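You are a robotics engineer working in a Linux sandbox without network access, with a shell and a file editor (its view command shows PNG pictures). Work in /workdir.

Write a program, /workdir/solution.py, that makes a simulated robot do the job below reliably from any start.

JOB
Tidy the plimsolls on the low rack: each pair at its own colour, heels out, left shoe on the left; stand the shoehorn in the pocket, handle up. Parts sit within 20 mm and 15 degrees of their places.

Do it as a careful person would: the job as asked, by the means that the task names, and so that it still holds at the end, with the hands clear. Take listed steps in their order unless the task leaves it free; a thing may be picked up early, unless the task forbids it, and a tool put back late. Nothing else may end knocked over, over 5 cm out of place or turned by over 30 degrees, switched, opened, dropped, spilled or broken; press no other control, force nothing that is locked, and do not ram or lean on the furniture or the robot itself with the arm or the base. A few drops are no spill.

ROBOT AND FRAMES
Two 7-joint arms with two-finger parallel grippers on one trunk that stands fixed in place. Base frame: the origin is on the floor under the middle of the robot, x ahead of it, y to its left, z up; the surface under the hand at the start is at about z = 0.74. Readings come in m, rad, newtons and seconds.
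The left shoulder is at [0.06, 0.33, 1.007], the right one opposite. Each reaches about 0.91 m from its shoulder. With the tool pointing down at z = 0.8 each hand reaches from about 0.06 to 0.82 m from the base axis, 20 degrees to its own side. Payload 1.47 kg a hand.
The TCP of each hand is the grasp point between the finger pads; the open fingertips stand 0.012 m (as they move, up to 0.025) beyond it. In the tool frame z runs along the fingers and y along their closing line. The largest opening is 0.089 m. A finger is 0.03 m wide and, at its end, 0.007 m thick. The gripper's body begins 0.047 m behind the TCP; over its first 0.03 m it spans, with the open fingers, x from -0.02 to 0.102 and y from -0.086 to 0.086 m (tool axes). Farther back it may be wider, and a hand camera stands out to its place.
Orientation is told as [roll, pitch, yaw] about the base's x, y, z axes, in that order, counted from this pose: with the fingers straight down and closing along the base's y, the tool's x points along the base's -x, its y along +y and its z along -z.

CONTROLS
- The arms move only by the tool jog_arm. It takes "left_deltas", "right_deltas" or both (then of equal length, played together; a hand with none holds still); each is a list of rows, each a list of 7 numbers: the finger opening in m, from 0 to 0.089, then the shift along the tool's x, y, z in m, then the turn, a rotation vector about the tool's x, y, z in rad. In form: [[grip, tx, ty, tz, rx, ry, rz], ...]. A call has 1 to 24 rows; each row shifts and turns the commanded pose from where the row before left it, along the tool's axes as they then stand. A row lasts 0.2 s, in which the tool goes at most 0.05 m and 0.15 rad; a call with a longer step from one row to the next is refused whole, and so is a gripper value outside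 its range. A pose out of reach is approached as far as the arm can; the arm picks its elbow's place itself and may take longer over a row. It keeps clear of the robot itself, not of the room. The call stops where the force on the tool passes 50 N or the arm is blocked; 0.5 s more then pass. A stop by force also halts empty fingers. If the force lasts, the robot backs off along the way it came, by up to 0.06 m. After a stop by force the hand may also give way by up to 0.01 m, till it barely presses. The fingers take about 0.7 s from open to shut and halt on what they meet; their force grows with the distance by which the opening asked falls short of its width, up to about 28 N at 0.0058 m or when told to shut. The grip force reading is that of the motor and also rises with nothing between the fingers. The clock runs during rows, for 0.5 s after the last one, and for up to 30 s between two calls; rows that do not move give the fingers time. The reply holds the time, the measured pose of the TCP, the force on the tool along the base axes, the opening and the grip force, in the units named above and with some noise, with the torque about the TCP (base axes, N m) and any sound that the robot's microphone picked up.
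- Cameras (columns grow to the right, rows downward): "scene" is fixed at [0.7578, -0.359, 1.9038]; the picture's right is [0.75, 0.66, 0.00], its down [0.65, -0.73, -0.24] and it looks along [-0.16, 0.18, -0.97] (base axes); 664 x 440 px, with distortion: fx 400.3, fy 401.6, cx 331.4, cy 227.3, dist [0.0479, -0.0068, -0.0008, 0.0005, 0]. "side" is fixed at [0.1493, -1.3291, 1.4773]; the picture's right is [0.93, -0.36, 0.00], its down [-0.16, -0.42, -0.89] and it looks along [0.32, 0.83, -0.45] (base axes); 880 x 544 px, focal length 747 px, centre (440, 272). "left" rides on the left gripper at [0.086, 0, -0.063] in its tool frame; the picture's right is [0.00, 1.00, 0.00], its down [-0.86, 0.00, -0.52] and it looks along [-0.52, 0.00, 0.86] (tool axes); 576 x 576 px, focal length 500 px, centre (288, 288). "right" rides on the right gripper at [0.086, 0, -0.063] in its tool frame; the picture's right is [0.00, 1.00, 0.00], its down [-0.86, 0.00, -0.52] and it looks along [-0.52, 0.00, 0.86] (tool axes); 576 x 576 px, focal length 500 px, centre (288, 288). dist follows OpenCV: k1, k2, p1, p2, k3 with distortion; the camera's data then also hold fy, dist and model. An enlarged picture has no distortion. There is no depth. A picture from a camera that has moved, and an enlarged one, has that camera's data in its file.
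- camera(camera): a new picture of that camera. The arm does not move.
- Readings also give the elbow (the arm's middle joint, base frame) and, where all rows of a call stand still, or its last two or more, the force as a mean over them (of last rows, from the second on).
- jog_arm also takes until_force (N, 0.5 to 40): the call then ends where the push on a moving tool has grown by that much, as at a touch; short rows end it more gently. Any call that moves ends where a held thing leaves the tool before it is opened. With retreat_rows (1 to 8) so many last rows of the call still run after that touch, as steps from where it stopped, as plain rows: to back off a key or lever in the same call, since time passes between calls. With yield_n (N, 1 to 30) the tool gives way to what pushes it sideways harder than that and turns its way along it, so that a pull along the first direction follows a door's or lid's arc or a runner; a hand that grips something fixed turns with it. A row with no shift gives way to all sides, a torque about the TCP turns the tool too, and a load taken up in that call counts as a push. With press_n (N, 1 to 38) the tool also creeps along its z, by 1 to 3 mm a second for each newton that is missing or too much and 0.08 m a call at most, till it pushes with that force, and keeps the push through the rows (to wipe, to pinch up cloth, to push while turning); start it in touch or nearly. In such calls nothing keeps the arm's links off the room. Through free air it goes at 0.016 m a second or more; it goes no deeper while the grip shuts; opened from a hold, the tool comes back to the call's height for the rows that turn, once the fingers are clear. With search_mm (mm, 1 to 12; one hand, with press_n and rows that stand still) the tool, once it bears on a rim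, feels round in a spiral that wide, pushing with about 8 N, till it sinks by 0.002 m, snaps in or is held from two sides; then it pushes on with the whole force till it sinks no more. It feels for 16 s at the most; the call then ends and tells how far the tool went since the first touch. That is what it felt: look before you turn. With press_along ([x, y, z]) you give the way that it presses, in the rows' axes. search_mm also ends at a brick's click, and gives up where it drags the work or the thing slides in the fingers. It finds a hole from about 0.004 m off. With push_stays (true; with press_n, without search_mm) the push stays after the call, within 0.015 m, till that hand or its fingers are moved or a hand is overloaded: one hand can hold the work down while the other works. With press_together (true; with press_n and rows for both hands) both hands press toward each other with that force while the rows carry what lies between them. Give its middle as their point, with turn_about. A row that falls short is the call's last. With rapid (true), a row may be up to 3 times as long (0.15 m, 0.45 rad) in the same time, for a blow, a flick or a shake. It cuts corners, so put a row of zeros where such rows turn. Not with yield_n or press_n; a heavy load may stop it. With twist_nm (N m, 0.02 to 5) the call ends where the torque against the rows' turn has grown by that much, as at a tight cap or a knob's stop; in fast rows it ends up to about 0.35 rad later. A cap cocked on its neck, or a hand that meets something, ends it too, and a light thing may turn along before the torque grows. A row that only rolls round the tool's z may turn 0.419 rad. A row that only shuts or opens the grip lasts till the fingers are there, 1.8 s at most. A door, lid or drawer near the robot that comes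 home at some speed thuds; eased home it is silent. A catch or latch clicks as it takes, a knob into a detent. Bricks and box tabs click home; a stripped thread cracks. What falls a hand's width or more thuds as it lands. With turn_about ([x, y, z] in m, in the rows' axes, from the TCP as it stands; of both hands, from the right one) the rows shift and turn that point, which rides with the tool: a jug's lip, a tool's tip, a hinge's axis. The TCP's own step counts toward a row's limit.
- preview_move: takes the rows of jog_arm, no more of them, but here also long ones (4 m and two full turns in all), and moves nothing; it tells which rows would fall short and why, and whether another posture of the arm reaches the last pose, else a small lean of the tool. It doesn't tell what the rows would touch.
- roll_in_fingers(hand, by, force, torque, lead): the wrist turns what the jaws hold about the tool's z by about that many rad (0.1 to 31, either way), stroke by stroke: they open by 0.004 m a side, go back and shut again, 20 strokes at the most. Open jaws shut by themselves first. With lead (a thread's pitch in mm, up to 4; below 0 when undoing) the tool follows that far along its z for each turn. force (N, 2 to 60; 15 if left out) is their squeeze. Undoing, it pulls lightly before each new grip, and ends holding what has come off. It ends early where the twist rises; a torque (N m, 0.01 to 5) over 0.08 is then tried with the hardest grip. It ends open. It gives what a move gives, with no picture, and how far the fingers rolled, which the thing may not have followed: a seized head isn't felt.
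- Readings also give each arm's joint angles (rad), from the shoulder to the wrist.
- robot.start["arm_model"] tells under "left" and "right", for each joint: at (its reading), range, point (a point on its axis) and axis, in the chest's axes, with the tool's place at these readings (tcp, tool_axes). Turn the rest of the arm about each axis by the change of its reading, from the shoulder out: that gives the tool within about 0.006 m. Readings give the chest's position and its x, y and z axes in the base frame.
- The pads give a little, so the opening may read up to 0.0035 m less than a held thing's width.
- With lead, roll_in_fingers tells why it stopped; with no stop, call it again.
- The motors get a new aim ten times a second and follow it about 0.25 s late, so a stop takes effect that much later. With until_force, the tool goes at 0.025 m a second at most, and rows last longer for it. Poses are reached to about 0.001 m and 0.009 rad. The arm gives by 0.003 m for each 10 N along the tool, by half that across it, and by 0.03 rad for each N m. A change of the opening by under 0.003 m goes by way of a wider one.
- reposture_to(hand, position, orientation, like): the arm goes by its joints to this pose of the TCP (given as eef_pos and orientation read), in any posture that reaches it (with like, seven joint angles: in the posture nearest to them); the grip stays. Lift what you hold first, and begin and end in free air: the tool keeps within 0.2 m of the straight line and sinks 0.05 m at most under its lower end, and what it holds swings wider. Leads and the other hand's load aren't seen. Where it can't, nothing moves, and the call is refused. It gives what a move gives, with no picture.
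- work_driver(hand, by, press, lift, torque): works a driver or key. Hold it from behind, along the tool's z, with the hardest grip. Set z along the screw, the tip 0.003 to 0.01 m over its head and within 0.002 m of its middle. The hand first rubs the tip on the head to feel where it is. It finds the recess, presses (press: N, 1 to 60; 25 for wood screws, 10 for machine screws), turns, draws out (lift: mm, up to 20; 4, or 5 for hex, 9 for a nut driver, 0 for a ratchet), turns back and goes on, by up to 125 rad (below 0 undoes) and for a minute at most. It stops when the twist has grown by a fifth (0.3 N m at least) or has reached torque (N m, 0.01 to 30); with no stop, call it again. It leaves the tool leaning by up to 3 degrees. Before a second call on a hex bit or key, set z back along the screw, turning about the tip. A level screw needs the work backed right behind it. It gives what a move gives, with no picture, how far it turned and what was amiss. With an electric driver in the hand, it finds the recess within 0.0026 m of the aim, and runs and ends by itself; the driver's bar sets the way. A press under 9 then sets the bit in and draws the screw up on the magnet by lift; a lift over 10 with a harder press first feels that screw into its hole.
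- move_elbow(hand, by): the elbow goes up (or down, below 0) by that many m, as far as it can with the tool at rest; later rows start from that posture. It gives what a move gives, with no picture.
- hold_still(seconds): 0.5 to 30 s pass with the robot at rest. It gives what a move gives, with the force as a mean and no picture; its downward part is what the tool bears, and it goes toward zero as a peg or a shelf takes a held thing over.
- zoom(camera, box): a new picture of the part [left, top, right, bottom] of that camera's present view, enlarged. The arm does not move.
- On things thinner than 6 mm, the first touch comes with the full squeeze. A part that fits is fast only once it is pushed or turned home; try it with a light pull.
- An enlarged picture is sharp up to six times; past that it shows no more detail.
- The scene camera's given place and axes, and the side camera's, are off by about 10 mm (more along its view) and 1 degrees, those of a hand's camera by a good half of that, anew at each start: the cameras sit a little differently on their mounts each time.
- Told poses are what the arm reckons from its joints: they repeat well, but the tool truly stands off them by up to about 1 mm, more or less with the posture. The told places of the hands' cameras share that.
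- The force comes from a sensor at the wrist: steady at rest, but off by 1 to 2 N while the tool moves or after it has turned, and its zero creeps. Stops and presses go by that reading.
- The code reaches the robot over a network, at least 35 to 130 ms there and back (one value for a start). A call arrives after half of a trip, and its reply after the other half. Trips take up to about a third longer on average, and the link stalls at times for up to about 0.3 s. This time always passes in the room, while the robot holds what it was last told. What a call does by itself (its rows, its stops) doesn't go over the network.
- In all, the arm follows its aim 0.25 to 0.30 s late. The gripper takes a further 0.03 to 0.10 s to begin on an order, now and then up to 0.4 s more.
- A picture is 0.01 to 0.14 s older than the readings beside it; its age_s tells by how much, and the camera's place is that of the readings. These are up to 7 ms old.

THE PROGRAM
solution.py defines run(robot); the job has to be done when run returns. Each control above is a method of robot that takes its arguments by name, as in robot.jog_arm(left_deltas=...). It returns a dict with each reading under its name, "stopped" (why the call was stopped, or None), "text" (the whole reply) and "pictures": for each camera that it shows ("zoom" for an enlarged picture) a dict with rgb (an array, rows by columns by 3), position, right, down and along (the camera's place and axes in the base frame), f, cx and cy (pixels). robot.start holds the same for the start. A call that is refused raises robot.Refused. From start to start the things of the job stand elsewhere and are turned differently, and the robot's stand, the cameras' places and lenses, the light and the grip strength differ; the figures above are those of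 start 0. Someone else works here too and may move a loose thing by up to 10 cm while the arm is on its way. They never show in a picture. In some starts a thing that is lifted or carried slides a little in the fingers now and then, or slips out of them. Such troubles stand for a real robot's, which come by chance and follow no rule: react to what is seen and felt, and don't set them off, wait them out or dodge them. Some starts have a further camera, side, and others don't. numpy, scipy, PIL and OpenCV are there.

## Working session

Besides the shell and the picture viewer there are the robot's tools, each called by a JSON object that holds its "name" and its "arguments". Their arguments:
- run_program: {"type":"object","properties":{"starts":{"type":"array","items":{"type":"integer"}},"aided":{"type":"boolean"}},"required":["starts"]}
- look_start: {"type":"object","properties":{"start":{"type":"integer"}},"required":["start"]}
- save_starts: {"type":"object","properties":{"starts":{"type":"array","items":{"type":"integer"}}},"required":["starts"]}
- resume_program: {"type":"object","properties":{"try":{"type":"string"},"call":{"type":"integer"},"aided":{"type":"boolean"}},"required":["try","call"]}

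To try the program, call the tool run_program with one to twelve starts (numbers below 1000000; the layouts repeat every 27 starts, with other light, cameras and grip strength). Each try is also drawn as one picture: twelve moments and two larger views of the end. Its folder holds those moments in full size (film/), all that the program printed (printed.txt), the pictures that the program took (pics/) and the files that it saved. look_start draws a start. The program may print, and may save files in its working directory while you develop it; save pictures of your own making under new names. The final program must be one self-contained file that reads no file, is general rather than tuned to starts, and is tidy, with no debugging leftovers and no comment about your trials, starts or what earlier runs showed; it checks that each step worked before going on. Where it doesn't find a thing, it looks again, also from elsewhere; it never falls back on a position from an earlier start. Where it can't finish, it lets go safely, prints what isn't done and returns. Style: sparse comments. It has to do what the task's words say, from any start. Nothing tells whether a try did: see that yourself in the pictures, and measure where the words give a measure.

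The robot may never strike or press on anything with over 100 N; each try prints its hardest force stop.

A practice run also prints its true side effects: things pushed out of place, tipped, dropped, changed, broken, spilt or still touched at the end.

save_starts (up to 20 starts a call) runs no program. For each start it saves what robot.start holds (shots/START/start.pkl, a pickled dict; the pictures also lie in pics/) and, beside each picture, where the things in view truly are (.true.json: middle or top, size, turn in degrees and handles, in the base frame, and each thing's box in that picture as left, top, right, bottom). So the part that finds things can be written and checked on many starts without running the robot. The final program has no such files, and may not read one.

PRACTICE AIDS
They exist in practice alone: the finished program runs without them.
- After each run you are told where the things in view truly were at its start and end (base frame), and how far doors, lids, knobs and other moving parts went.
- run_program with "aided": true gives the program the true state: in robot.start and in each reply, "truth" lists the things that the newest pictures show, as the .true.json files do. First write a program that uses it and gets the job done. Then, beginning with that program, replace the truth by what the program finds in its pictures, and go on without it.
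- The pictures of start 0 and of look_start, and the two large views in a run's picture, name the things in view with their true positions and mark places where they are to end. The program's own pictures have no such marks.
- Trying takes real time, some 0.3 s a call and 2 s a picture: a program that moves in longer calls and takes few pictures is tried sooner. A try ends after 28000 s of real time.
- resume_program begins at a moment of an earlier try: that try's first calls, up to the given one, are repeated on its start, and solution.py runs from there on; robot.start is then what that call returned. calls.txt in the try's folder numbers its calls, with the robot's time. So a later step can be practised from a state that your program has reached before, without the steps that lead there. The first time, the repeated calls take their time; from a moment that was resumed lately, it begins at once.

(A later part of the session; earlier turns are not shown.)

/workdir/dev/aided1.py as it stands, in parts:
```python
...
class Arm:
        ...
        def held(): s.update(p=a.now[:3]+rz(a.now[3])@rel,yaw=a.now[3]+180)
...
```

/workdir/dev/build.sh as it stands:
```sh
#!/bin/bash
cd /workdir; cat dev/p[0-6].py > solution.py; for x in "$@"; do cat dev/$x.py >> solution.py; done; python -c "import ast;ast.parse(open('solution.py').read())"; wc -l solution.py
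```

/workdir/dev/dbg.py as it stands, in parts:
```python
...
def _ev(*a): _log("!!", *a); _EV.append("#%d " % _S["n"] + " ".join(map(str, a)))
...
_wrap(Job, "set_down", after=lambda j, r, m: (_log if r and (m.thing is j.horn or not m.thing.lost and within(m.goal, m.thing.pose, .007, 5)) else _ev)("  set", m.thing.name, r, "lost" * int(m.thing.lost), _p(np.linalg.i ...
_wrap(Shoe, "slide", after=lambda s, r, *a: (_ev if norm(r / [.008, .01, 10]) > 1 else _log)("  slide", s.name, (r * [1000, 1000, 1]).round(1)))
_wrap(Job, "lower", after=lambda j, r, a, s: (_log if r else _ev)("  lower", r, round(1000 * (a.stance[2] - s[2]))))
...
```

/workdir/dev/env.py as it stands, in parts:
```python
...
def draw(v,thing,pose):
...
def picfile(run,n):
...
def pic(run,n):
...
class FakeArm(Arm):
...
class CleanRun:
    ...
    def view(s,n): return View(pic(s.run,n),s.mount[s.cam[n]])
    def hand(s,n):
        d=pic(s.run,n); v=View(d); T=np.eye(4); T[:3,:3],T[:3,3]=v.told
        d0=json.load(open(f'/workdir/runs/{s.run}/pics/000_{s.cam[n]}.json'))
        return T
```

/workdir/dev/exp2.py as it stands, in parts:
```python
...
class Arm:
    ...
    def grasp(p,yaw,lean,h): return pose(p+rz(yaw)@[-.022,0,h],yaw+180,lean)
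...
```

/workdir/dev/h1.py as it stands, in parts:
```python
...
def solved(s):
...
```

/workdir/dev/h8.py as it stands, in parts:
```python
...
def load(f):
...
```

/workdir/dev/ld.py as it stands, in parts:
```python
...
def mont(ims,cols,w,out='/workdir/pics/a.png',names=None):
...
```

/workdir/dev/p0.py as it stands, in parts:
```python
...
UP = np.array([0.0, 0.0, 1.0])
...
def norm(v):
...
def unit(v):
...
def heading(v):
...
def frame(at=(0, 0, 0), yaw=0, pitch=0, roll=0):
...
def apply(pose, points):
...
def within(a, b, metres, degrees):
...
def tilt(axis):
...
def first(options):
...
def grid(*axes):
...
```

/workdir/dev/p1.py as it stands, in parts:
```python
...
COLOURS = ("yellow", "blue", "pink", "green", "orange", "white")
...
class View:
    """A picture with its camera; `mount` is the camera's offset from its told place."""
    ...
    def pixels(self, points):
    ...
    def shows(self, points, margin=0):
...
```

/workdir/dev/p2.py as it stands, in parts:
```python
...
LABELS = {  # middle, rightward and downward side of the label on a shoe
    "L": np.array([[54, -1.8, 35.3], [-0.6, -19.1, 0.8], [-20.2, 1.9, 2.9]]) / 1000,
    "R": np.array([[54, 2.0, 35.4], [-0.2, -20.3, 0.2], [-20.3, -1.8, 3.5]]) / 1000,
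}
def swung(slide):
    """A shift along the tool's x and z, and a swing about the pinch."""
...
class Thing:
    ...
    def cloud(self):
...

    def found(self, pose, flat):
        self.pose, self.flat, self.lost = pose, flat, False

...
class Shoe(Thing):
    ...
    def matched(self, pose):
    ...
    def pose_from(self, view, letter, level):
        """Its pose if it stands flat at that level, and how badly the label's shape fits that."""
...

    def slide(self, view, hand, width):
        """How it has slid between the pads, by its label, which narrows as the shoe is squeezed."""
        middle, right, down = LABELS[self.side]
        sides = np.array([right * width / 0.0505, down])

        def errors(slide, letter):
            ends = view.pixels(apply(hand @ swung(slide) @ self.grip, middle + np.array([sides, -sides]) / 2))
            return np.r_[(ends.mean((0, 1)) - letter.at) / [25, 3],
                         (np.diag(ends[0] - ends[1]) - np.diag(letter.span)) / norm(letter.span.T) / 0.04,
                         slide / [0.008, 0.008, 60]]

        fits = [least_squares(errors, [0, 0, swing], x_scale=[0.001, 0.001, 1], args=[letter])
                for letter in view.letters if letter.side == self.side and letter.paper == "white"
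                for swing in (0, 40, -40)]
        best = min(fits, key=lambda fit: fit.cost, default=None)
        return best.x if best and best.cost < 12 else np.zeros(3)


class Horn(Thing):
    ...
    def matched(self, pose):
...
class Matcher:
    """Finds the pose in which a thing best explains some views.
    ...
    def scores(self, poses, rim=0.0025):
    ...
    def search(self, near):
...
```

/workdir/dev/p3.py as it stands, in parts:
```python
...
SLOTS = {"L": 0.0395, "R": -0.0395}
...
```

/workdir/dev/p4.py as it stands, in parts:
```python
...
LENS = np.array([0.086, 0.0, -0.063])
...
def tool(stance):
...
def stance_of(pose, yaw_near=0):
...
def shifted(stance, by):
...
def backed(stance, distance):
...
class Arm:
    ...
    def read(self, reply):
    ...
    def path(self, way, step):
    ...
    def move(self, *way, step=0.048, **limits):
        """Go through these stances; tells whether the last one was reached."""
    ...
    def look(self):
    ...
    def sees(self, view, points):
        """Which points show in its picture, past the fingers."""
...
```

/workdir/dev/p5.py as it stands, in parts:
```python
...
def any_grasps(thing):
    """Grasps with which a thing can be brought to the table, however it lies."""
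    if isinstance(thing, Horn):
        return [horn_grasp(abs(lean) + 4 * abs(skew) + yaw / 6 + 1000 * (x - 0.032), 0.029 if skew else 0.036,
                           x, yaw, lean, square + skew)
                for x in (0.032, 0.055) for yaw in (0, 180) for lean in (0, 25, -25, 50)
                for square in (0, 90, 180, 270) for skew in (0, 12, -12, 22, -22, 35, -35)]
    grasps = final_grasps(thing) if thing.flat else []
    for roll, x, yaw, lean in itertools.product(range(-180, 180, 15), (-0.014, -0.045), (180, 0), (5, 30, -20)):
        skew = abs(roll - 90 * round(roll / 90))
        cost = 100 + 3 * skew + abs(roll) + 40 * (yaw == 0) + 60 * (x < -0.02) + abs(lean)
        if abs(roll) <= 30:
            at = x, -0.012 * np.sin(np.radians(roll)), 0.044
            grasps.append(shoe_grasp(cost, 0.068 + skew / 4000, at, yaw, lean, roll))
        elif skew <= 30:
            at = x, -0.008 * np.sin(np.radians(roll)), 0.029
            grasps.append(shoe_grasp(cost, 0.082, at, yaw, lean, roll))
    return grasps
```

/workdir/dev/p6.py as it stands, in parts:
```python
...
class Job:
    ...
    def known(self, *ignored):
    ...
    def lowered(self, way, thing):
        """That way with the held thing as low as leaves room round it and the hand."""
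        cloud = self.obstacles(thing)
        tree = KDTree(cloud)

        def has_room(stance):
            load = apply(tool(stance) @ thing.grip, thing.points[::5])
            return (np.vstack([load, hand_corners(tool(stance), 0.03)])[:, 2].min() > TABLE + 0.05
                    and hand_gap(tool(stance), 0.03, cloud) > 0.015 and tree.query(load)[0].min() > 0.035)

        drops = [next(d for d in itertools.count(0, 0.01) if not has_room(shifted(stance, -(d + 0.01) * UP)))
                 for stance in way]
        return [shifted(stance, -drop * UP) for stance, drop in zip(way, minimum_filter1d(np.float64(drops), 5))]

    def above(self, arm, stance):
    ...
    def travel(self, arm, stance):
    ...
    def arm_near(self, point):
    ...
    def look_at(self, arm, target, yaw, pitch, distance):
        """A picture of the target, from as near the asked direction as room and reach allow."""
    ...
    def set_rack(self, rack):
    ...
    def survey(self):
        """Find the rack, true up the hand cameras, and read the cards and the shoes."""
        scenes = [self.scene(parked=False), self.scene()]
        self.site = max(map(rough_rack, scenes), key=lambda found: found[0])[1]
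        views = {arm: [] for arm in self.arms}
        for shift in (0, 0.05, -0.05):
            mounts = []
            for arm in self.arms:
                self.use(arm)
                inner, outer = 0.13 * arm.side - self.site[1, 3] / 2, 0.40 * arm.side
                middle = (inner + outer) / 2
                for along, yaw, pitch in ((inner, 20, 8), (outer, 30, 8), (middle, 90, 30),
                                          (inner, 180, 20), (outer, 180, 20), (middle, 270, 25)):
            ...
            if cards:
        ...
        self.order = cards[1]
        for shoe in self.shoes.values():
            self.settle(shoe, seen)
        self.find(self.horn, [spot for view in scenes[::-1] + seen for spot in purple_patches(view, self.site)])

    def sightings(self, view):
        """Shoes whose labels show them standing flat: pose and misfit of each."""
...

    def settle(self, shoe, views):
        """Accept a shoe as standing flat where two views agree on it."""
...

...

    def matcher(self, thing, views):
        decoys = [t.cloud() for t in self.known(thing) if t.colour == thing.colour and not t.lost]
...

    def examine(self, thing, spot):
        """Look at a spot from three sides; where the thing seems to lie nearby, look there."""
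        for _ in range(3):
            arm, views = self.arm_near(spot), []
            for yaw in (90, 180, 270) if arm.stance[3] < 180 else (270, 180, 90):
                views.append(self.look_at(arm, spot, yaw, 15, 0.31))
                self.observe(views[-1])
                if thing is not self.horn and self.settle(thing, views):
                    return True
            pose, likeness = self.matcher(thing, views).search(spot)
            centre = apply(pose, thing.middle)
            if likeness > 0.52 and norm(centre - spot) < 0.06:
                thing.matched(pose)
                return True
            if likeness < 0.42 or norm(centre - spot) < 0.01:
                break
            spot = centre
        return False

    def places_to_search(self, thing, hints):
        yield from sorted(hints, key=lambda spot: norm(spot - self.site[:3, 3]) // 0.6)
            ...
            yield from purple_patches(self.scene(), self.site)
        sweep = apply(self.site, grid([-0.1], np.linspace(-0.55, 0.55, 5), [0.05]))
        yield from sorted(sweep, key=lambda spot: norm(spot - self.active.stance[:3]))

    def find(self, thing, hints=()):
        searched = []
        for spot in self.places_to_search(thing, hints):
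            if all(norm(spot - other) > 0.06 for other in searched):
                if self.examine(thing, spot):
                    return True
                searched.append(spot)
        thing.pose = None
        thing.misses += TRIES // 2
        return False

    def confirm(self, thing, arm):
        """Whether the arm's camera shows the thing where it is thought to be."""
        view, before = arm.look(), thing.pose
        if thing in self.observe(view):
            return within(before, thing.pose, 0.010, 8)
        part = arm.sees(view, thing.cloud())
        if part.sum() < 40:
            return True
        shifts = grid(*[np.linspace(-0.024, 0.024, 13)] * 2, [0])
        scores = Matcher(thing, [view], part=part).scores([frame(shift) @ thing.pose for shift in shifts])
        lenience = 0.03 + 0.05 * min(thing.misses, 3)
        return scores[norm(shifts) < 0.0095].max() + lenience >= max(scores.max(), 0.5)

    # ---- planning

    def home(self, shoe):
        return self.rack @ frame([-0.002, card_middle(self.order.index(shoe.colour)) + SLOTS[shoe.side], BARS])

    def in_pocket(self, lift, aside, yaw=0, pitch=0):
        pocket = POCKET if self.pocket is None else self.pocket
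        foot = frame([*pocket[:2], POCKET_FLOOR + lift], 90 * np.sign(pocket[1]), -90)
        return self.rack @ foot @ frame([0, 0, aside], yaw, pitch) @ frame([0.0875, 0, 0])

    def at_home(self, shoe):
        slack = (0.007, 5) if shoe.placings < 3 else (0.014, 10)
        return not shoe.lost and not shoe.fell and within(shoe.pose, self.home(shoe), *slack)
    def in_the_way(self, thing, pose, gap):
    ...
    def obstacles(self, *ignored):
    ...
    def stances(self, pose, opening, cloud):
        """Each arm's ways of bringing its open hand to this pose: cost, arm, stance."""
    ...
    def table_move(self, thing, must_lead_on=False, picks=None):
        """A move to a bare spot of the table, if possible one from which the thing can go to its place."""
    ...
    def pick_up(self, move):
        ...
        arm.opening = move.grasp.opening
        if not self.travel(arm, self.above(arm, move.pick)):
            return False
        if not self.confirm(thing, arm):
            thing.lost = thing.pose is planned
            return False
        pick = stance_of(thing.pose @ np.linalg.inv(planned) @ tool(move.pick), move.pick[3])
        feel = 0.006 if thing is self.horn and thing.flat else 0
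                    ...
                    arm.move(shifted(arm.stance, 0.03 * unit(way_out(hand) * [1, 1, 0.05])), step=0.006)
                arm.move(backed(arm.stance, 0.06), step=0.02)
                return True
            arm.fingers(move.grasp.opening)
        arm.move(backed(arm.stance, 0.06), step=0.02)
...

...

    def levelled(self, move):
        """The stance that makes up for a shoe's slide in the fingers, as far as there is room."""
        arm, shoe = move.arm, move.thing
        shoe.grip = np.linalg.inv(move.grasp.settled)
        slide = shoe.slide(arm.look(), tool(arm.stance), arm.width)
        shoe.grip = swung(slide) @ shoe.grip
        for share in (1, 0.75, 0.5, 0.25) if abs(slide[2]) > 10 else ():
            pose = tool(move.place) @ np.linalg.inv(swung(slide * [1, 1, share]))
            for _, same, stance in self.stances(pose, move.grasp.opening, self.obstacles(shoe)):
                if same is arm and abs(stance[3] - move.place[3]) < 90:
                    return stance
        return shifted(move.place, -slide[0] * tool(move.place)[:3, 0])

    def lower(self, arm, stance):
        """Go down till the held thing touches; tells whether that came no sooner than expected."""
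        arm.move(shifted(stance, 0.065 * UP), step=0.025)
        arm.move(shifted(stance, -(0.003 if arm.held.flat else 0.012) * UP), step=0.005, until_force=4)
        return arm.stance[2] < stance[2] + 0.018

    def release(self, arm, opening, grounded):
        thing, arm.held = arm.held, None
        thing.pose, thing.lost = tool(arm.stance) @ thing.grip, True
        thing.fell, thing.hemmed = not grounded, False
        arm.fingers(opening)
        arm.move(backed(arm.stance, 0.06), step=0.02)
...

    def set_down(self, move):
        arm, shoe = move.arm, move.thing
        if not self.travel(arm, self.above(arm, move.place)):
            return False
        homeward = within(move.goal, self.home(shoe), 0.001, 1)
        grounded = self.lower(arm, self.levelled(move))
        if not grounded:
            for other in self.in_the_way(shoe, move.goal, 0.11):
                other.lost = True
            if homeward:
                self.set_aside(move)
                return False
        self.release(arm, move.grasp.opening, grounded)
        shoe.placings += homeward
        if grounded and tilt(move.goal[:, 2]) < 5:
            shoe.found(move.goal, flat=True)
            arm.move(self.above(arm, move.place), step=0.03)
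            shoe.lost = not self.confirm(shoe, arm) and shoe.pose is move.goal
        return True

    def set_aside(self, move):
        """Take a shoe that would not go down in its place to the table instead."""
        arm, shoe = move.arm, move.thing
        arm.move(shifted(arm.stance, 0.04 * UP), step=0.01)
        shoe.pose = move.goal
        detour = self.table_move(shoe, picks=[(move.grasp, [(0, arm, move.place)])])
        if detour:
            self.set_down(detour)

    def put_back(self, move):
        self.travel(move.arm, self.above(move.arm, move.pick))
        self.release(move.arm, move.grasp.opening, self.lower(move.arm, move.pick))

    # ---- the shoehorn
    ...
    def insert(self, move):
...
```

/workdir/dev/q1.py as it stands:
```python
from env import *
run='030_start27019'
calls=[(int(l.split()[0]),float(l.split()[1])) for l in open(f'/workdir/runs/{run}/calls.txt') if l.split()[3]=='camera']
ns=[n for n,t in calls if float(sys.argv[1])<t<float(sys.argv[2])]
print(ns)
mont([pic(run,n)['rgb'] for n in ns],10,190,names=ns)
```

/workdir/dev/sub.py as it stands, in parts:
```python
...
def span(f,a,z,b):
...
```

View /workdir/pics/a.png

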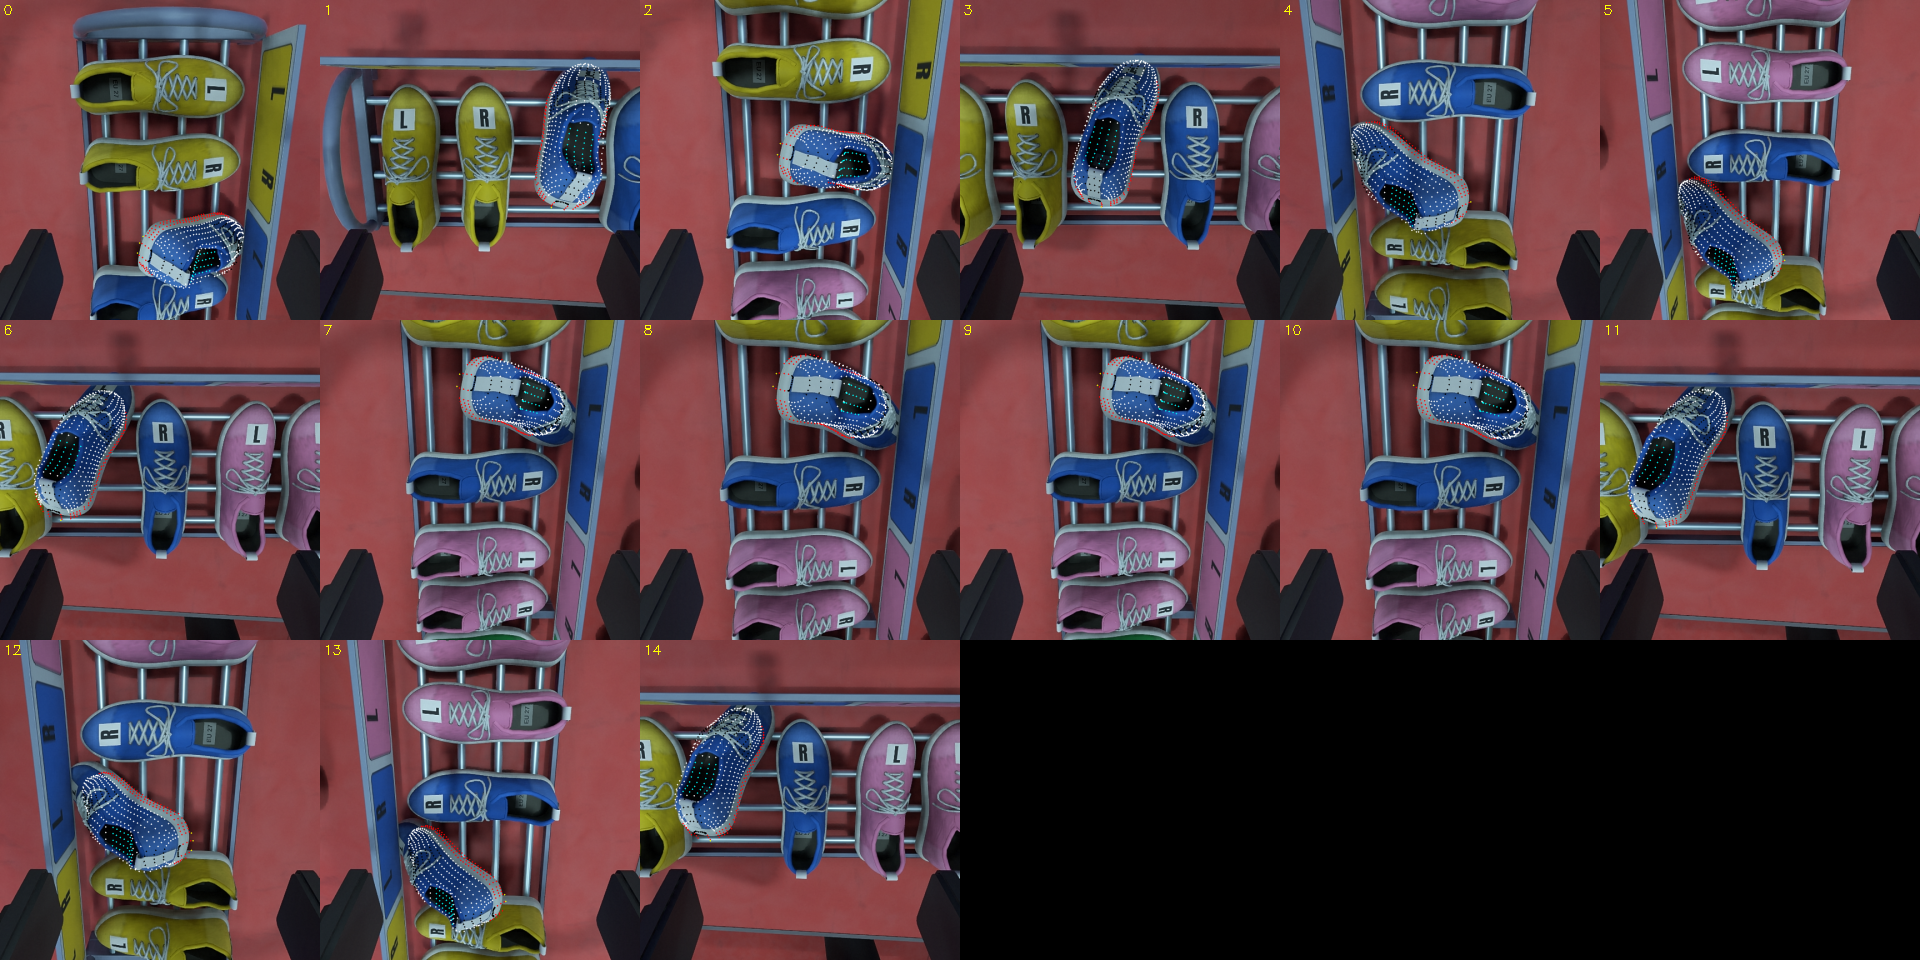

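```bash
cd /workdir/dev; python3 - <<'E'
s=open('env.py').read()
s=s[:s.index("    def hand(s,n):")]+'''    def hand(s,n):
        d=json.load(open(picfile(s.run,n)[:-3]+'json')); a,dn,r=(np.array(d[k]) for k in('along','down','right')); T=np.eye(4)
        u,_,vt=np.linalg.svd(np.c_[-.517*a-.856*dn,r,.856*a-.517*dn]); T[:3,:3]=u@vt; T[:3,3]=d['position']-T[:3,:3]@LENS
        return T
    def job(s):
        j=Job.__new__(Job); j.shoes={(c,k):Shoe(c,k) for c in COLOURS for k in SLOTS}; j.horn=Horn(); j.things=[*j.shoes.values(),j.horn]; j.order=s.order; j.set_rack(s.rack); return j
'''
open('env.py','w').write(s)
E
cat > q8.py <<'E'
from env import *
import pickle
out=[]
for d in sorted(glob.glob('/workdir/runs/'+sys.argv[1]+'_*')):
    R=CleanRun(os.path.basename(d)); j=R.job()
    for a,b in zip(R.calls,R.calls[1:]):
        if b-a!=3 or R.cam[a]!=R.cam[b] or R.cam[a]=='scene': continue
        H=R.hand(b)
        if H[2,3]>.85 or H[2,3]<.775 or R.hand(a)[2,3]<.9: continue
        c=[(s,p) for s,(p,m) in j.sightings(R.view(a)).items() if norm(apply(p,[-.014,0,.044])-H[:3,3])<.02]
        if c: out.append((R.run,b,R.mount[R.cam[b]],H,c[0][0].colour,c[0][0].side,c[0][1],R.rack))
pickle.dump(out,open('grasps%s.pkl'%sys.argv[1],'wb')); print(len(out))
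E
python3 q8.py 030 & python3 q8.py 025; wait
cat > q9.py <<'E'
from env import *
import pickle
D=pickle.load(open('grasps%s.pkl'%sys.argv[1],'rb')); ok=0; res=[]
for run,n,mount,H,c,side,pose,rack in D:
    v=View(pic(run,n),mount); j=Job.__new__(Job); s=Shoe(c,side); j.shoes={(c,side):s}; j.rack=rack; s.pose=pose
    lab=s in j.sightings(v)
    arm=FakeArm(); arm.stance=stance_of(H); arm.width=.064
    part=arm.sees(v,s.cloud()); shifts = grid(*[np.linspace(-0.024, 0.024, 13)] * 2, [0])
    sc=Matcher(s,[v],part=part).scores([frame(x)@pose for x in shifts])
    m,r,dn=LABELS[side]; px=v.pixels(apply(pose,[m-.42*dn,m+.42*dn]))[:,1]
    res.append((lab,sc[norm(shifts)<.0095].max(),px[0]))
    if not lab: print(run[4:],n,c,side,'near %.2f max %.2f'%(sc[norm(shifts)<.0095].max(),sc.max()),px.round(),[(l.side,l.paper,l.around,round(s.pose_from(v,l,pose[2,3])[1],2)) for l in v.letters if norm(l.span[:,1])>80])
res=np.array(res); print(len(res),np.percentile(res[res[:,0]>0,1],[0,2,10,50]),np.percentile(res[:,2],[0,2,10,50,100]))
E
python3 q9.py 030 > o1 & python3 q9.py 025 > o2; wait; cat o1 o2 | sed 's/np.float64//'
```

```text
200
start24013 212 yellow R near 0.12 max 0.19 [145. 239.] []
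start27019 260 blue L near 0.48 max 0.49 [100. 208.] []
start30023 129 green R near 0.59 max 0.59 [815. 753.] []
200 [0.5309 0.5506 0.5821 0.6439] [ 21.9942  24.9756  39.814   93.8271 814.5155]Traceback (most recent call last):
  File "/workdir/dev/q8.py", line 5, in <module>
    R=CleanRun(os.path.basename(d)); j=R.job()
  File "/workdir/dev/env.py", line 42, in __init__
    s.rack,s.order=read_cards(allv)
    ^^^^^^^^^^^^^^
TypeError: cannot unpack non-iterable NoneType object
Traceback (most recent call last):
  File "/workdir/dev/q9.py", line 3, in <module>
    D=pickle.load(open('grasps%s.pkl'%sys.argv[1],'rb')); ok=0; res=[]
                  ~~~~^^^^^^^^^^^^^^^^^^^^^^^^^^^^^^^^^
FileNotFoundError: [Errno 2] No such file or directory: 'grasps025.pkl'
```

```bash
cd /workdir; mkdir -p dev/bak30; cp dev/p?.py dev/bak30/; python3 - <<'E'
import sys; sys.path.insert(0,'dev'); from sub import *
sub('p2','''    def slide(self, view, hand, width):
        """How it has slid between the pads, by its label, which narrows as the shoe is squeezed."""
''','''    def label_due(self, view, pose):
        """Whether the view ought to show the whole of its label."""
        middle, _, down = LABELS[self.side]
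        ends = apply(pose, [middle + down / 2, middle - down / 2])
        return self.flat and self.misses < 3 and view.shows(ends, 25).all() and tilt(unit(view.at - ends[0])) < 40

    def slide(self, view, hand, width):
        """How it has slid between the pads, or None; the label that tells it narrows with the squeeze."""
''')
sub('p2','''        return best.x if best and best.cost < 12 else np.zeros(3)
''','''        if best and best.cost < 12:
            return best.x
        return None if self.label_due(view, hand @ self.grip) else np.zeros(3)
''')
sub('p6','''        for shoe in self.shoes.values():
            self.settle(shoe, seen)
''','''        self.settle(seen)
''')
s=open('dev/p6.py').read()
a=s.index('    def settle(self'); b=s.index('    def matcher(self')
s=s[:a]+'''    def settle(self, views):
        """Accept lost shoes as standing flat where two views agree on them."""
        sightings = [self.sightings(view) for view in views]
        for shoe in self.shoes.values():
            seen = sorted((found[shoe] for found in sightings if shoe in found), key=lambda fit: fit[1])
            for (a, _), (b, _) in itertools.combinations(seen, 2):
                if shoe.lost and within(a, b, 0.005, 5):
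                    shoe.found(a, flat=True)

    def observe(self, view):
        """Bring the standing shoes up to date; gives those that the view confirms."""
        confirmed = []
        for shoe, (pose, misfit) in self.sightings(view).items():
            rival = first(t for t in self.known(shoe) if not t.lost and within(pose, t.pose, 0.015, 20))
            if rival and rival.colour == shoe.colour:  # it was taken for its mate
                rival.pose, rival.lost = shoe.pose, True
                shoe.found(pose, flat=True)
            elif shoe.flat and not shoe.lost and not rival:
                if misfit < 0.05 or not within(pose, shoe.pose, 0.006, 5):
                    shoe.pose = pose
                confirmed.append(shoe)
        return confirmed

'''+s[b:]
a=s.index('    def examine(self'); b=s.index('    def places_to_search')
s=s[:a]+'''    def examine(self, thing, spot):
        """Look at a spot from three sides, then where the thing seems to lie nearby: pose and likeness of each fit."""
        for _ in range(3):
            arm, views = self.arm_near(spot), []
            for yaw in (90, 180, 270) if arm.stance[3] < 180 else (270, 180, 90):
                views.append(self.look_at(arm, spot, yaw, 15, 0.31))
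                self.observe(views[-1])
                self.settle(views)
                if not thing.lost:
                    return
            pose, likeness = self.matcher(thing, views).search(spot)
            centre = apply(pose, thing.middle)
            if norm(centre - spot) < 0.06:
                yield pose, likeness
            if likeness < 0.42 or norm(centre - spot) < 0.01:
                return
            spot = centre

'''+s[b:]
a=s.index('    def find(self'); b=s.index('    # ---- planning')
s=s[:a]+'''    def find(self, thing, hints=()):
        """Search till its label or a good fit shows it; if it is partly hidden, take the best fit of all."""
        thing.lost = True
        searched, best = [], (None, 0.46)
        for spot in self.places_to_search(thing, hints):
            if any(norm(spot - other) < 0.06 for other in searched):
                continue
            searched.append(spot)
            for fit in self.examine(thing, spot):
                best = max(best, fit, key=lambda f: f[1])
                if best[1] > 0.52:
                    thing.matched(best[0])
                    break
            if not thing.lost:
                return True
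        thing.pose = None
        thing.misses += 3
        if best[0] is not None:
            thing.matched(best[0])
        return not thing.lost

    def confirm(self, thing, arm):
        """Whether the arm's camera shows the thing where it is thought to be; unseen, it counts as lost."""
        view, before = arm.look(), thing.pose
        if thing in self.observe(view):
            return within(before, thing.pose, 0.010, 8)
        thing.lost = thing.lost or thing is not self.horn and thing.label_due(view, before)
        part = arm.sees(view, apply(before, thing.points))
        if not thing.lost and part.sum() >= 40:
            shifts = grid(*[np.linspace(-0.024, 0.024, 13)] * 2, [0])
            scores = Matcher(thing, [view], part=part).scores([frame(shift) @ before for shift in shifts])
            needed = max(scores.max(), 0.55 if thing.flat and thing is not self.horn else 0.5)
            thing.lost = scores[norm(shifts) < 0.0095].max() + 0.03 + 0.05 * min(thing.misses, 3) < needed
        return not thing.lost

'''+s[b:]
open('dev/p6.py','w').write(s)
sub('p6','''        if not self.travel(arm, self.above(arm, move.pick)):
            return False
        if not self.confirm(thing, arm):
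            thing.lost = thing.pose is planned
            return False
''','''        if not (self.travel(arm, self.above(arm, move.pick)) and self.confirm(thing, arm)):
            return False
''')
sub('p6','''            shoe.lost = not self.confirm(shoe, arm) and shoe.pose is move.goal
''','''            self.confirm(shoe, arm)
''')
E
cd dev; python3 q1.py 720 1000
```

```text
[418, 420, 422, 424, 426, 428, 430, 432, 434, 436, 438, 440, 442, 444, 447, 449, 451, 453, 455, 457, 461, 464, 468, 474, 478, 480, 482, 484, 486, 488, 490, 492, 494, 497, 499, 501, 503, 505, 507, 513, 516, 520, 526, 529, 532, 537, 543, 546, 549, 553, 559]
```

View /workdir/pics/a.png

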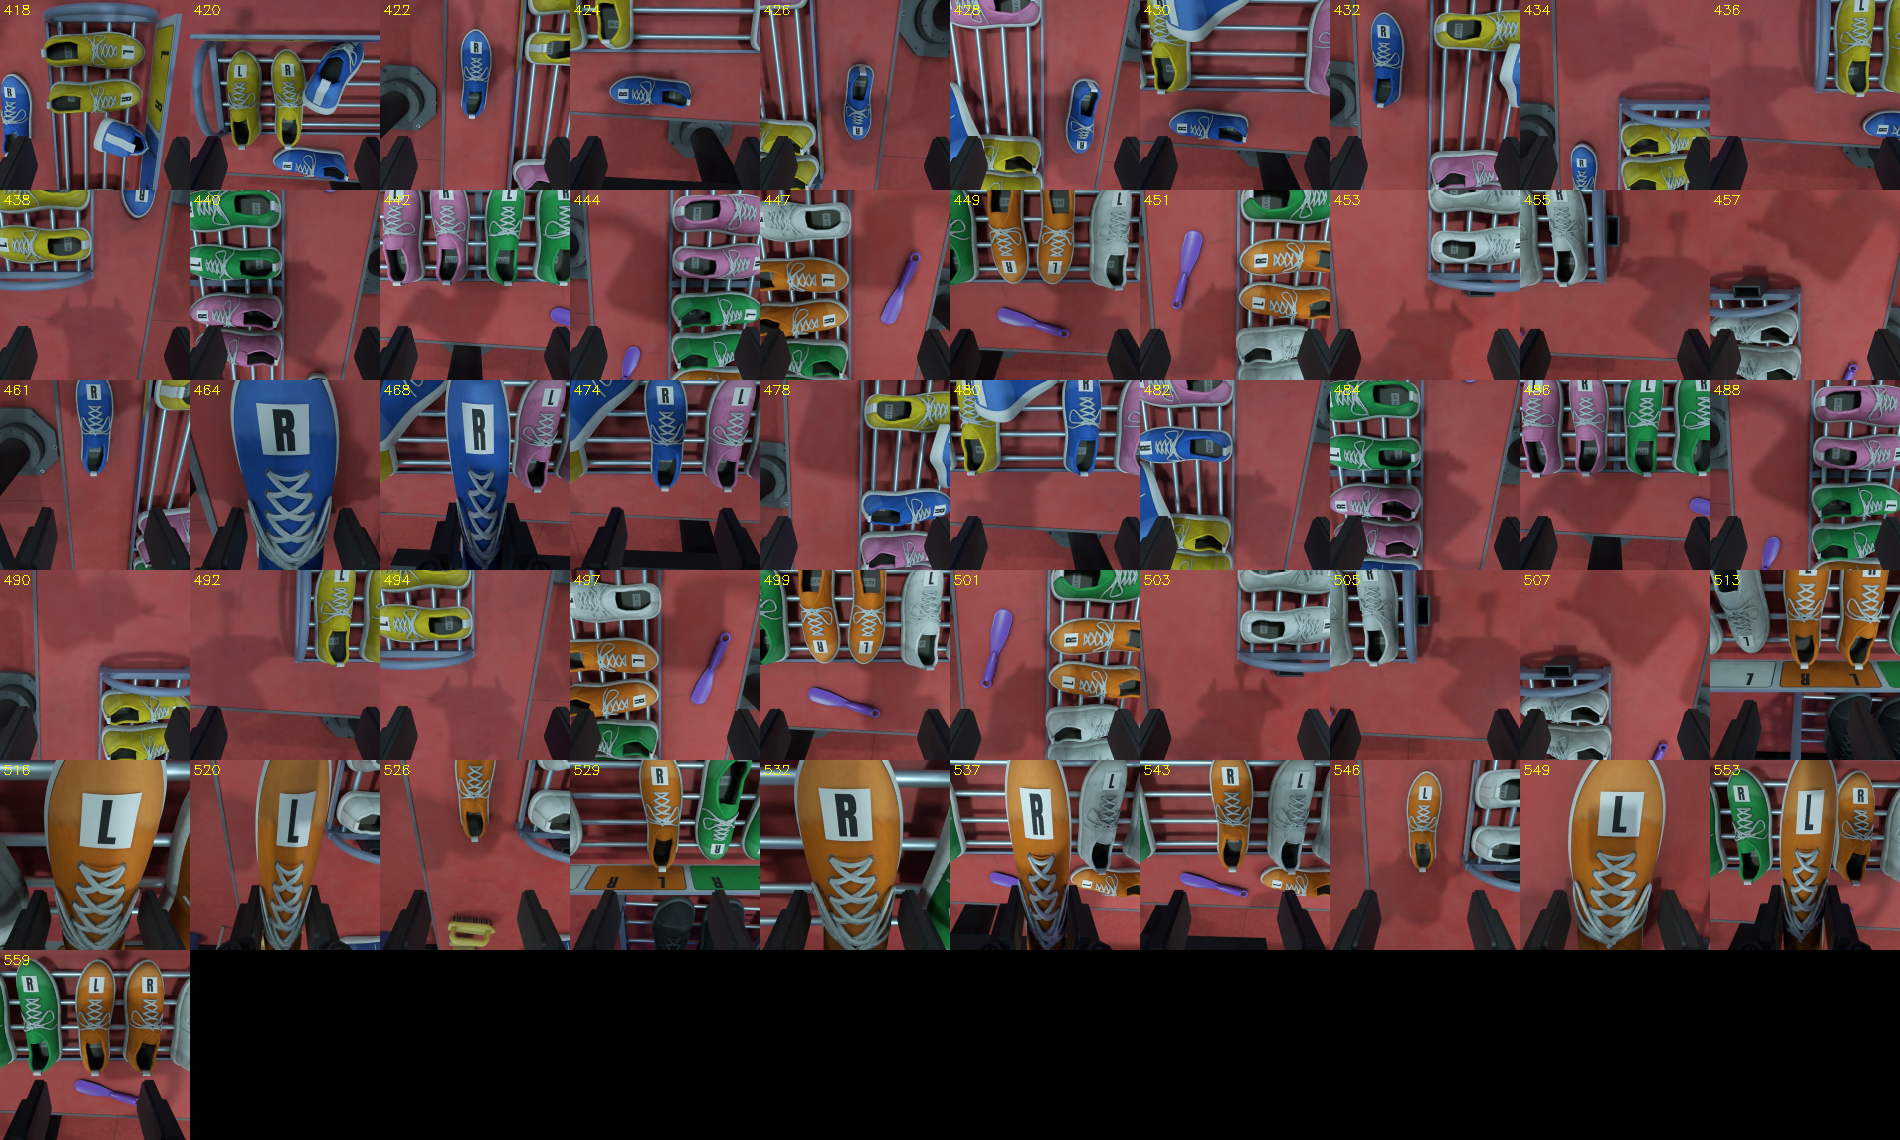

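```bash
cd /workdir; python3 - <<'E'
import sys; sys.path.insert(0,'dev'); from sub import *
sub('p6','''        sweep = apply(self.site, grid([-0.1], np.linspace(-0.55, 0.55, 5), [0.05]))
''','''        sweep = apply(self.site, grid([0.02, -0.15], np.linspace(-0.55, 0.55, 6), [0.05]))
''')
s=open('dev/p6.py').read()
a=s.index('    def levelled(self'); b=s.index('    def release(self')
s=s[:a]+'''    def levelled(self, move):
        """The stance that makes up for a shoe's slide in the fingers, or None if it hangs anyhow."""
        arm, shoe = move.arm, move.thing
        shoe.grip = np.linalg.inv(move.grasp.settled)
        slide = shoe.slide(arm.look(), tool(arm.stance), arm.width)
        if slide is None:
            shoe.grip, shoe.flat = swung([0, 0.04, -70]) @ shoe.grip, False
            return None
        shoe.grip = swung(slide) @ shoe.grip
        for share in (1, 0.75, 0.5, 0.25) if abs(slide[2]) > 10 else ():
            pose = tool(move.place) @ np.linalg.inv(swung(slide * [1, 1, share]))
            for _, same, stance in self.stances(pose, move.grasp.opening, self.obstacles(shoe)):
                if same is arm and abs(stance[3] - move.place[3]) < 90:
                    return stance
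        return shifted(move.place, -slide[0] * tool(move.place)[:3, 0])

    def lower(self, arm, stance):
        """Go down till the held thing touches; tells whether that came no sooner than expected."""
        near = shifted(stance, 0.065 * UP)
        if arm.move(near, step=0.025) if arm.held.flat else arm.move(near, step=0.01, until_force=4):
            arm.move(shifted(stance, -(0.003 if arm.held.flat else 0.012) * UP), step=0.005, until_force=4)
        return arm.stance[2] < stance[2] + 0.018

'''+s[b:]
a=s.index('    def set_down(self'); b=s.index('    def put_back(self')
s=s[:a]+'''    def set_down(self, move):
        arm, shoe = move.arm, move.thing
        if not self.travel(arm, self.above(arm, move.place)):
            return False
        homeward = within(move.goal, self.home(shoe), 0.001, 1)
        stance = self.levelled(move)
        if stance is None and homeward:
            return self.set_aside(move)
        grounded = self.lower(arm, move.place if stance is None else stance)
        if not grounded:
            for other in self.in_the_way(shoe, move.goal, 0.11):
                other.lost = True
            if homeward:
                return self.set_aside(move)
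        self.release(arm, move.grasp.opening, grounded)
        shoe.placings += homeward
        if grounded and tilt(move.goal[:, 2]) < 5:
            shoe.found(move.goal, flat=True)
            arm.move(self.above(arm, move.place), step=0.03)
            self.confirm(shoe, arm)
        return True

    def set_aside(self, move):
        """Take a shoe that cannot go down in its place to the table instead."""
        arm, shoe = move.arm, move.thing
        arm.move(shifted(arm.stance, 0.04 * UP), step=0.01)
        shoe.pose = move.goal
        detour = self.table_move(shoe, picks=[(move.grasp, [(0, arm, move.place)])])
        if detour:
            self.set_down(detour)
        return False

'''+s[b:]
open('dev/p6.py','w').write(s)
sub('p6','''                arm.move(backed(arm.stance, 0.06), step=0.02)
                return True
''','''                if abs(thing.pose[2, 0]) > 0.35:  # its low end may be caught under something: draw it out lengthwise
                    arm.move(shifted(arm.stance, 0.06 * np.sign(thing.pose[2, 0]) * thing.pose[:3, 0]),
                             step=0.005, until_force=10)
                arm.move(backed(arm.stance, 0.06), step=0.02)
                return True
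''')
E
cd dev; cat g7.py | head -30; cat > q10.py <<'E'
from h1 import *
R=CleanRun('030_start27019')
j=solved(19); print(j.rack-R.rack)
j.set_rack(R.rack)
for s in j.shoes.values(): s.found(j.home(s),True)
b=j.shoes['blue','L']; ims=[]
for ns in((275,277,279),(333,335,418),(343,420,418)):
    b.lost=True; vs=[R.view(n) for n in ns]
    if ns[0]>300: j.shoes['blue','R'].pose=j.site@frame([-.175,.05,0],90)
    p,l=j.matcher(b,vs).search(j.home(b)[:3,3]); print(ns,apply(p,b.middle),heading(p[:,0]),tilt(p[:,0]),tilt(p[:,2]),l)
    ims+=[draw(v,b,p) for v in vs]; b.matched(p); m=j.table_move(b); print(m and (m.cost,m.arm.name,m.grasp.key,m.pick,m.place))
mont(ims,6,320)
E
python3 q10.py
```

```text
# planner dry run on the true layouts
from env import *
class Rb: pass
def mk(s):
    r=Rb(); r.start=pickle.load(open(f'/workdir/shots/{s}/start.pkl','rb')); tr=json.load(open(f'/workdir/shots/{s}/pics/000_scene.true.json'))['things']
    j=Job(r); j.set_rack(true_rack(tr)); j.order=list(COLOURS); j.depth=.24
    for i,t in enumerate([t for t in tr if t['name'].endswith('plimsoll')]): j.shoes[t['name'].split()[0],'LR'[i%2]].found(frame([*t['centre'][:2],.785],t['yaw']),True)
    import glob
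    h=[t for f in glob.glob(f'/workdir/shots/{s}/pics/*true.json') for t in json.load(open(f))['things'] if t['name']=='shoehorn']
    if h: j.horn.matched(frame(h[0]['centre'],h[0]['yaw']))
    return j
if __name__=='__main__':
  for s in map(int,sys.argv[1:]):
    j=mk(s); t0=time.time(); out=[]; cs=[]
    for n in range(40):
        m=j.next_shoe_move()
        if not m: break
        m.thing.pose=m.goal; j.active=m.arm; out.append(m.arm.name[0]+('_' if m.goal[2,3]<.76 else '')); cs.append(m.cost)
    print(s,n,all(map(j.at_home,j.shoes.values())),''.join(out),round(max(cs)),round(time.time()-t0),end=' horn ')
    h=j.horn
    if h.pose is None: print(); continue
    print(local(j.site,h.pose[:3,3])[:2].round(3),round(heading(h.pose[:,0])),end=' ')
    for n in range(4):
        m=j.final_move(h,h.pose)
        if m: print('final',m.arm.name,m.grasp.key,round(m.cost)); break
        m=j.table_move(h)
        if not m: print('NONE'); break
        h.pose=m.goal; print('relay',m.arm.name,m.grasp.key,round(m.cost),local(j.site,h.pose[:3,3])[:2].round(2),round(heading(h.pose[:,0])),end=' ')
[[-0.0001 -0.0015  0.     -0.0015]
 [ 0.0015 -0.0001  0.     -0.001 ]
 [ 0.      0.      0.      0.    ]
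 [ 0.      0.      0.      0.    ]]
(275, 277, 279) [0.6972 0.2951 0.8212] -18.267507730468857 138.79679389535286 50.76204089368966 0.5592486194962851
(np.float64(630.6509071389194), 'left', (-0.045, np.float64(-0.006928203230275509), 0.029, 0, -20, 60), array([  0.667 ,   0.2985,   0.8556, 325.3439,  32.9812,  32.917 ]), array([  0.4625,   0.3272,   0.7859, 261.1877, -15.8518,  38.7267]))
(333, 335, 418) [0.7114 0.3041 0.8258] -37.21100955301785 130.94884346686112 49.747809951555965 0.5715540949289194
(np.float64(454.6249985236355), 'left', (-0.045, np.float64(-0.007727406610312547), 0.029, 180, 30, 75), array([  0.6812,   0.3187,   0.8574, 121.5477, -17.1621, -33.1807]), array([  0.4615,   0.3271,   0.787 ,  74.3826,  23.5355, -41.0275]))
(343, 420, 418) [0.7107 0.3045 0.8247] -40.627049888243455 132.52576439138716 52.20855039158608 0.5548347184509447
(np.float64(452.986833016439), 'left', (-0.045, np.float64(-0.007727406610312547), 0.029, 180, 30, 75), array([  0.6823,   0.3202,   0.8574, 119.095 , -17.9588, -30.7194]), array([  0.4615,   0.3271,   0.787 ,  74.3826,  23.5355, -41.0275]))
```

View /workdir/pics/a.png

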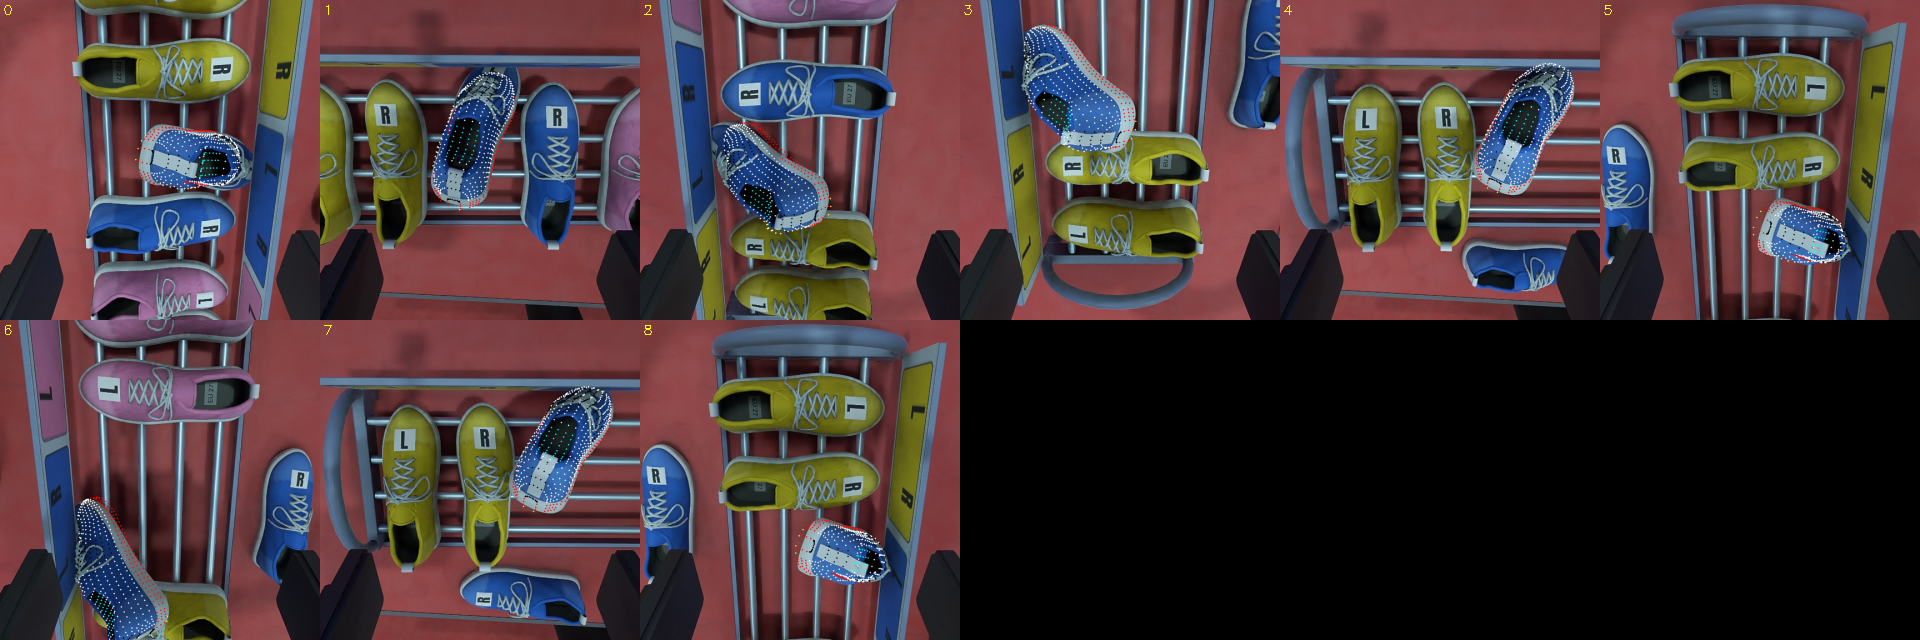

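```bash
cd /workdir; python3 - <<'E'
import sys; sys.path.insert(0,'dev'); from sub import *
sub('p5','''    for roll, x, yaw, lean in itertools.product(range(-180, 180, 15), (-0.014, -0.045), (180, 0), (5, 30, -20)):
''','''    leans = (5, 30, -20, 48, -48) if thing.steep() else (5, 30, -20)
    for roll, x, yaw, lean in itertools.product(range(-180, 180, 15), (-0.014, -0.045), (180, 0), leans):
''')
sub('p2','''    def found(self, pose, flat):''','''    def steep(self):
        return abs(tilt(self.pose[:, 0]) - 90) > 20

    def found(self, pose, flat):''')
sub('p6','''if abs(thing.pose[2, 0]) > 0.35:  #''','''if thing.steep():  #''')
s=open('dev/dbg.py').read()
s=s.replace('''after=lambda s, r, *a: (_ev if norm''','''after=lambda s, r, *a: _ev("  slide NONE") if r is None else (_ev if norm''')
open('dev/dbg.py','w').write(s)
E
cd dev; python3 q10.py | tail -6; cd ..; dev/build.sh dbg
```

```text
(275, 277, 279) [0.6972 0.2951 0.8212] -18.267507730468857 138.79679389535286 50.76204089368966 0.5592486194962851
(np.float64(441.6109426721881), 'left', (-0.045, np.float64(-0.0), 0.044, 0, -48, 0), array([  0.6793,   0.3059,   0.8639, 353.7128,   1.9122, -10.6027]), array([  0.4539,   0.3267,   0.784 , 273.5428, -48.    ,   0.    ]))
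(333, 335, 418) [0.7114 0.3041 0.8258] -37.21100955301785 130.94884346686112 49.747809951555965 0.5715540949289194
(np.float64(454.6249985236355), 'left', (-0.045, np.float64(-0.007727406610312547), 0.029, 180, 30, 75), array([  0.6812,   0.3187,   0.8574, 121.5477, -17.1621, -33.1807]), array([  0.4615,   0.3271,   0.787 ,  74.3826,  23.5355, -41.0275]))
(343, 420, 418) [0.7107 0.3045 0.8247] -40.627049888243455 132.52576439138716 52.20855039158608 0.5548347184509447
(np.float64(452.986833016439), 'left', (-0.045, np.float64(-0.007727406610312547), 0.029, 180, 30, 75), array([  0.6823,   0.3202,   0.8574, 119.095 , -17.9588, -30.7194]), array([  0.4615,   0.3271,   0.787 ,  74.3826,  23.5355, -41.0275]))
1689 solution.py
```

{"name": "resume_program", "arguments": {"try": "030_start27019", "call": 271}}

```text
start 27019: the program ran to its end; ended at 948 s after 258 calls; force stops 0; side effects: none; picture: runs/031_start27019/film.png
truly, at the start (base frame, m): low plimsoll rack middle [0.671, -0.018, 0.806], turned -86.0 degrees; yellow plimsoll middle [0.657, 0.119, 0.819], turned 5.0 degrees; yellow plimsoll middle [0.687, -0.396, 0.819], turned -177.0 degrees; blue plimsoll middle [0.645, 0.212, 0.819], turned -177.0 degrees; blue plimsoll middle [0.643, 0.29, 0.819], turned -179.0 degrees; pink plimsoll middle [0.629, 0.464, 0.819], turned -174.0 degrees; pink plimsoll middle [0.671, -0.131, 0.819], turned 2.0 degrees; green plimsoll middle [0.691, -0.474, 0.819], turned -174.0 degrees; green plimsoll middle [0.641, 0.384, 0.819], turned 5.0 degrees; orange plimsoll middle [0.68, -0.303, 0.819], turned -176.0 degrees; orange plimsoll middle [0.677, -0.225, 0.819], turned -179.0 degrees; white plimsoll middle [0.666, -0.051, 0.818], turned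 -178.0 degrees; white plimsoll middle [0.662, 0.041, 0.819], turned 1.0 degrees; shoehorn middle [0.479, -0.272, 0.747], turned -105.0 degrees
truly, at the end (base frame, m): low plimsoll rack middle [0.669, -0.017, 0.806], turned -86.0 degrees; yellow plimsoll middle [0.628, 0.465, 0.819], turned 6.0 degrees; yellow plimsoll middle [0.636, 0.384, 0.819], turned 3.0 degrees; blue plimsoll middle [0.643, 0.29, 0.819], turned 5.0 degrees; blue plimsoll middle [0.646, 0.213, 0.819], turned 3.0 degrees; pink plimsoll middle [0.651, 0.117, 0.819], turned 4.0 degrees; pink plimsoll middle [0.658, 0.041, 0.819], turned 3.0 degrees; green plimsoll middle [0.663, -0.049, 0.819], turned 5.0 degrees; green plimsoll middle [0.67, -0.133, 0.819], turned 4.0 degrees; orange plimsoll middle [0.676, -0.224, 0.819], turned 5.0 degrees; orange plimsoll middle [0.681, -0.303, 0.819], turned 3.0 degrees; white plimsoll middle [0.681, -0.395, 0.818], turned 6.0 degrees; white plimsoll middle [0.692, -0.478, 0.819], turned 4.0 degrees; shoehorn middle [0.704, -0.549, 0.839], turned -83.0 degrees
All plimsolls and the shoehorn are in place.
{'straighten': 7, 'moves': 6} real 1338 events 1
```

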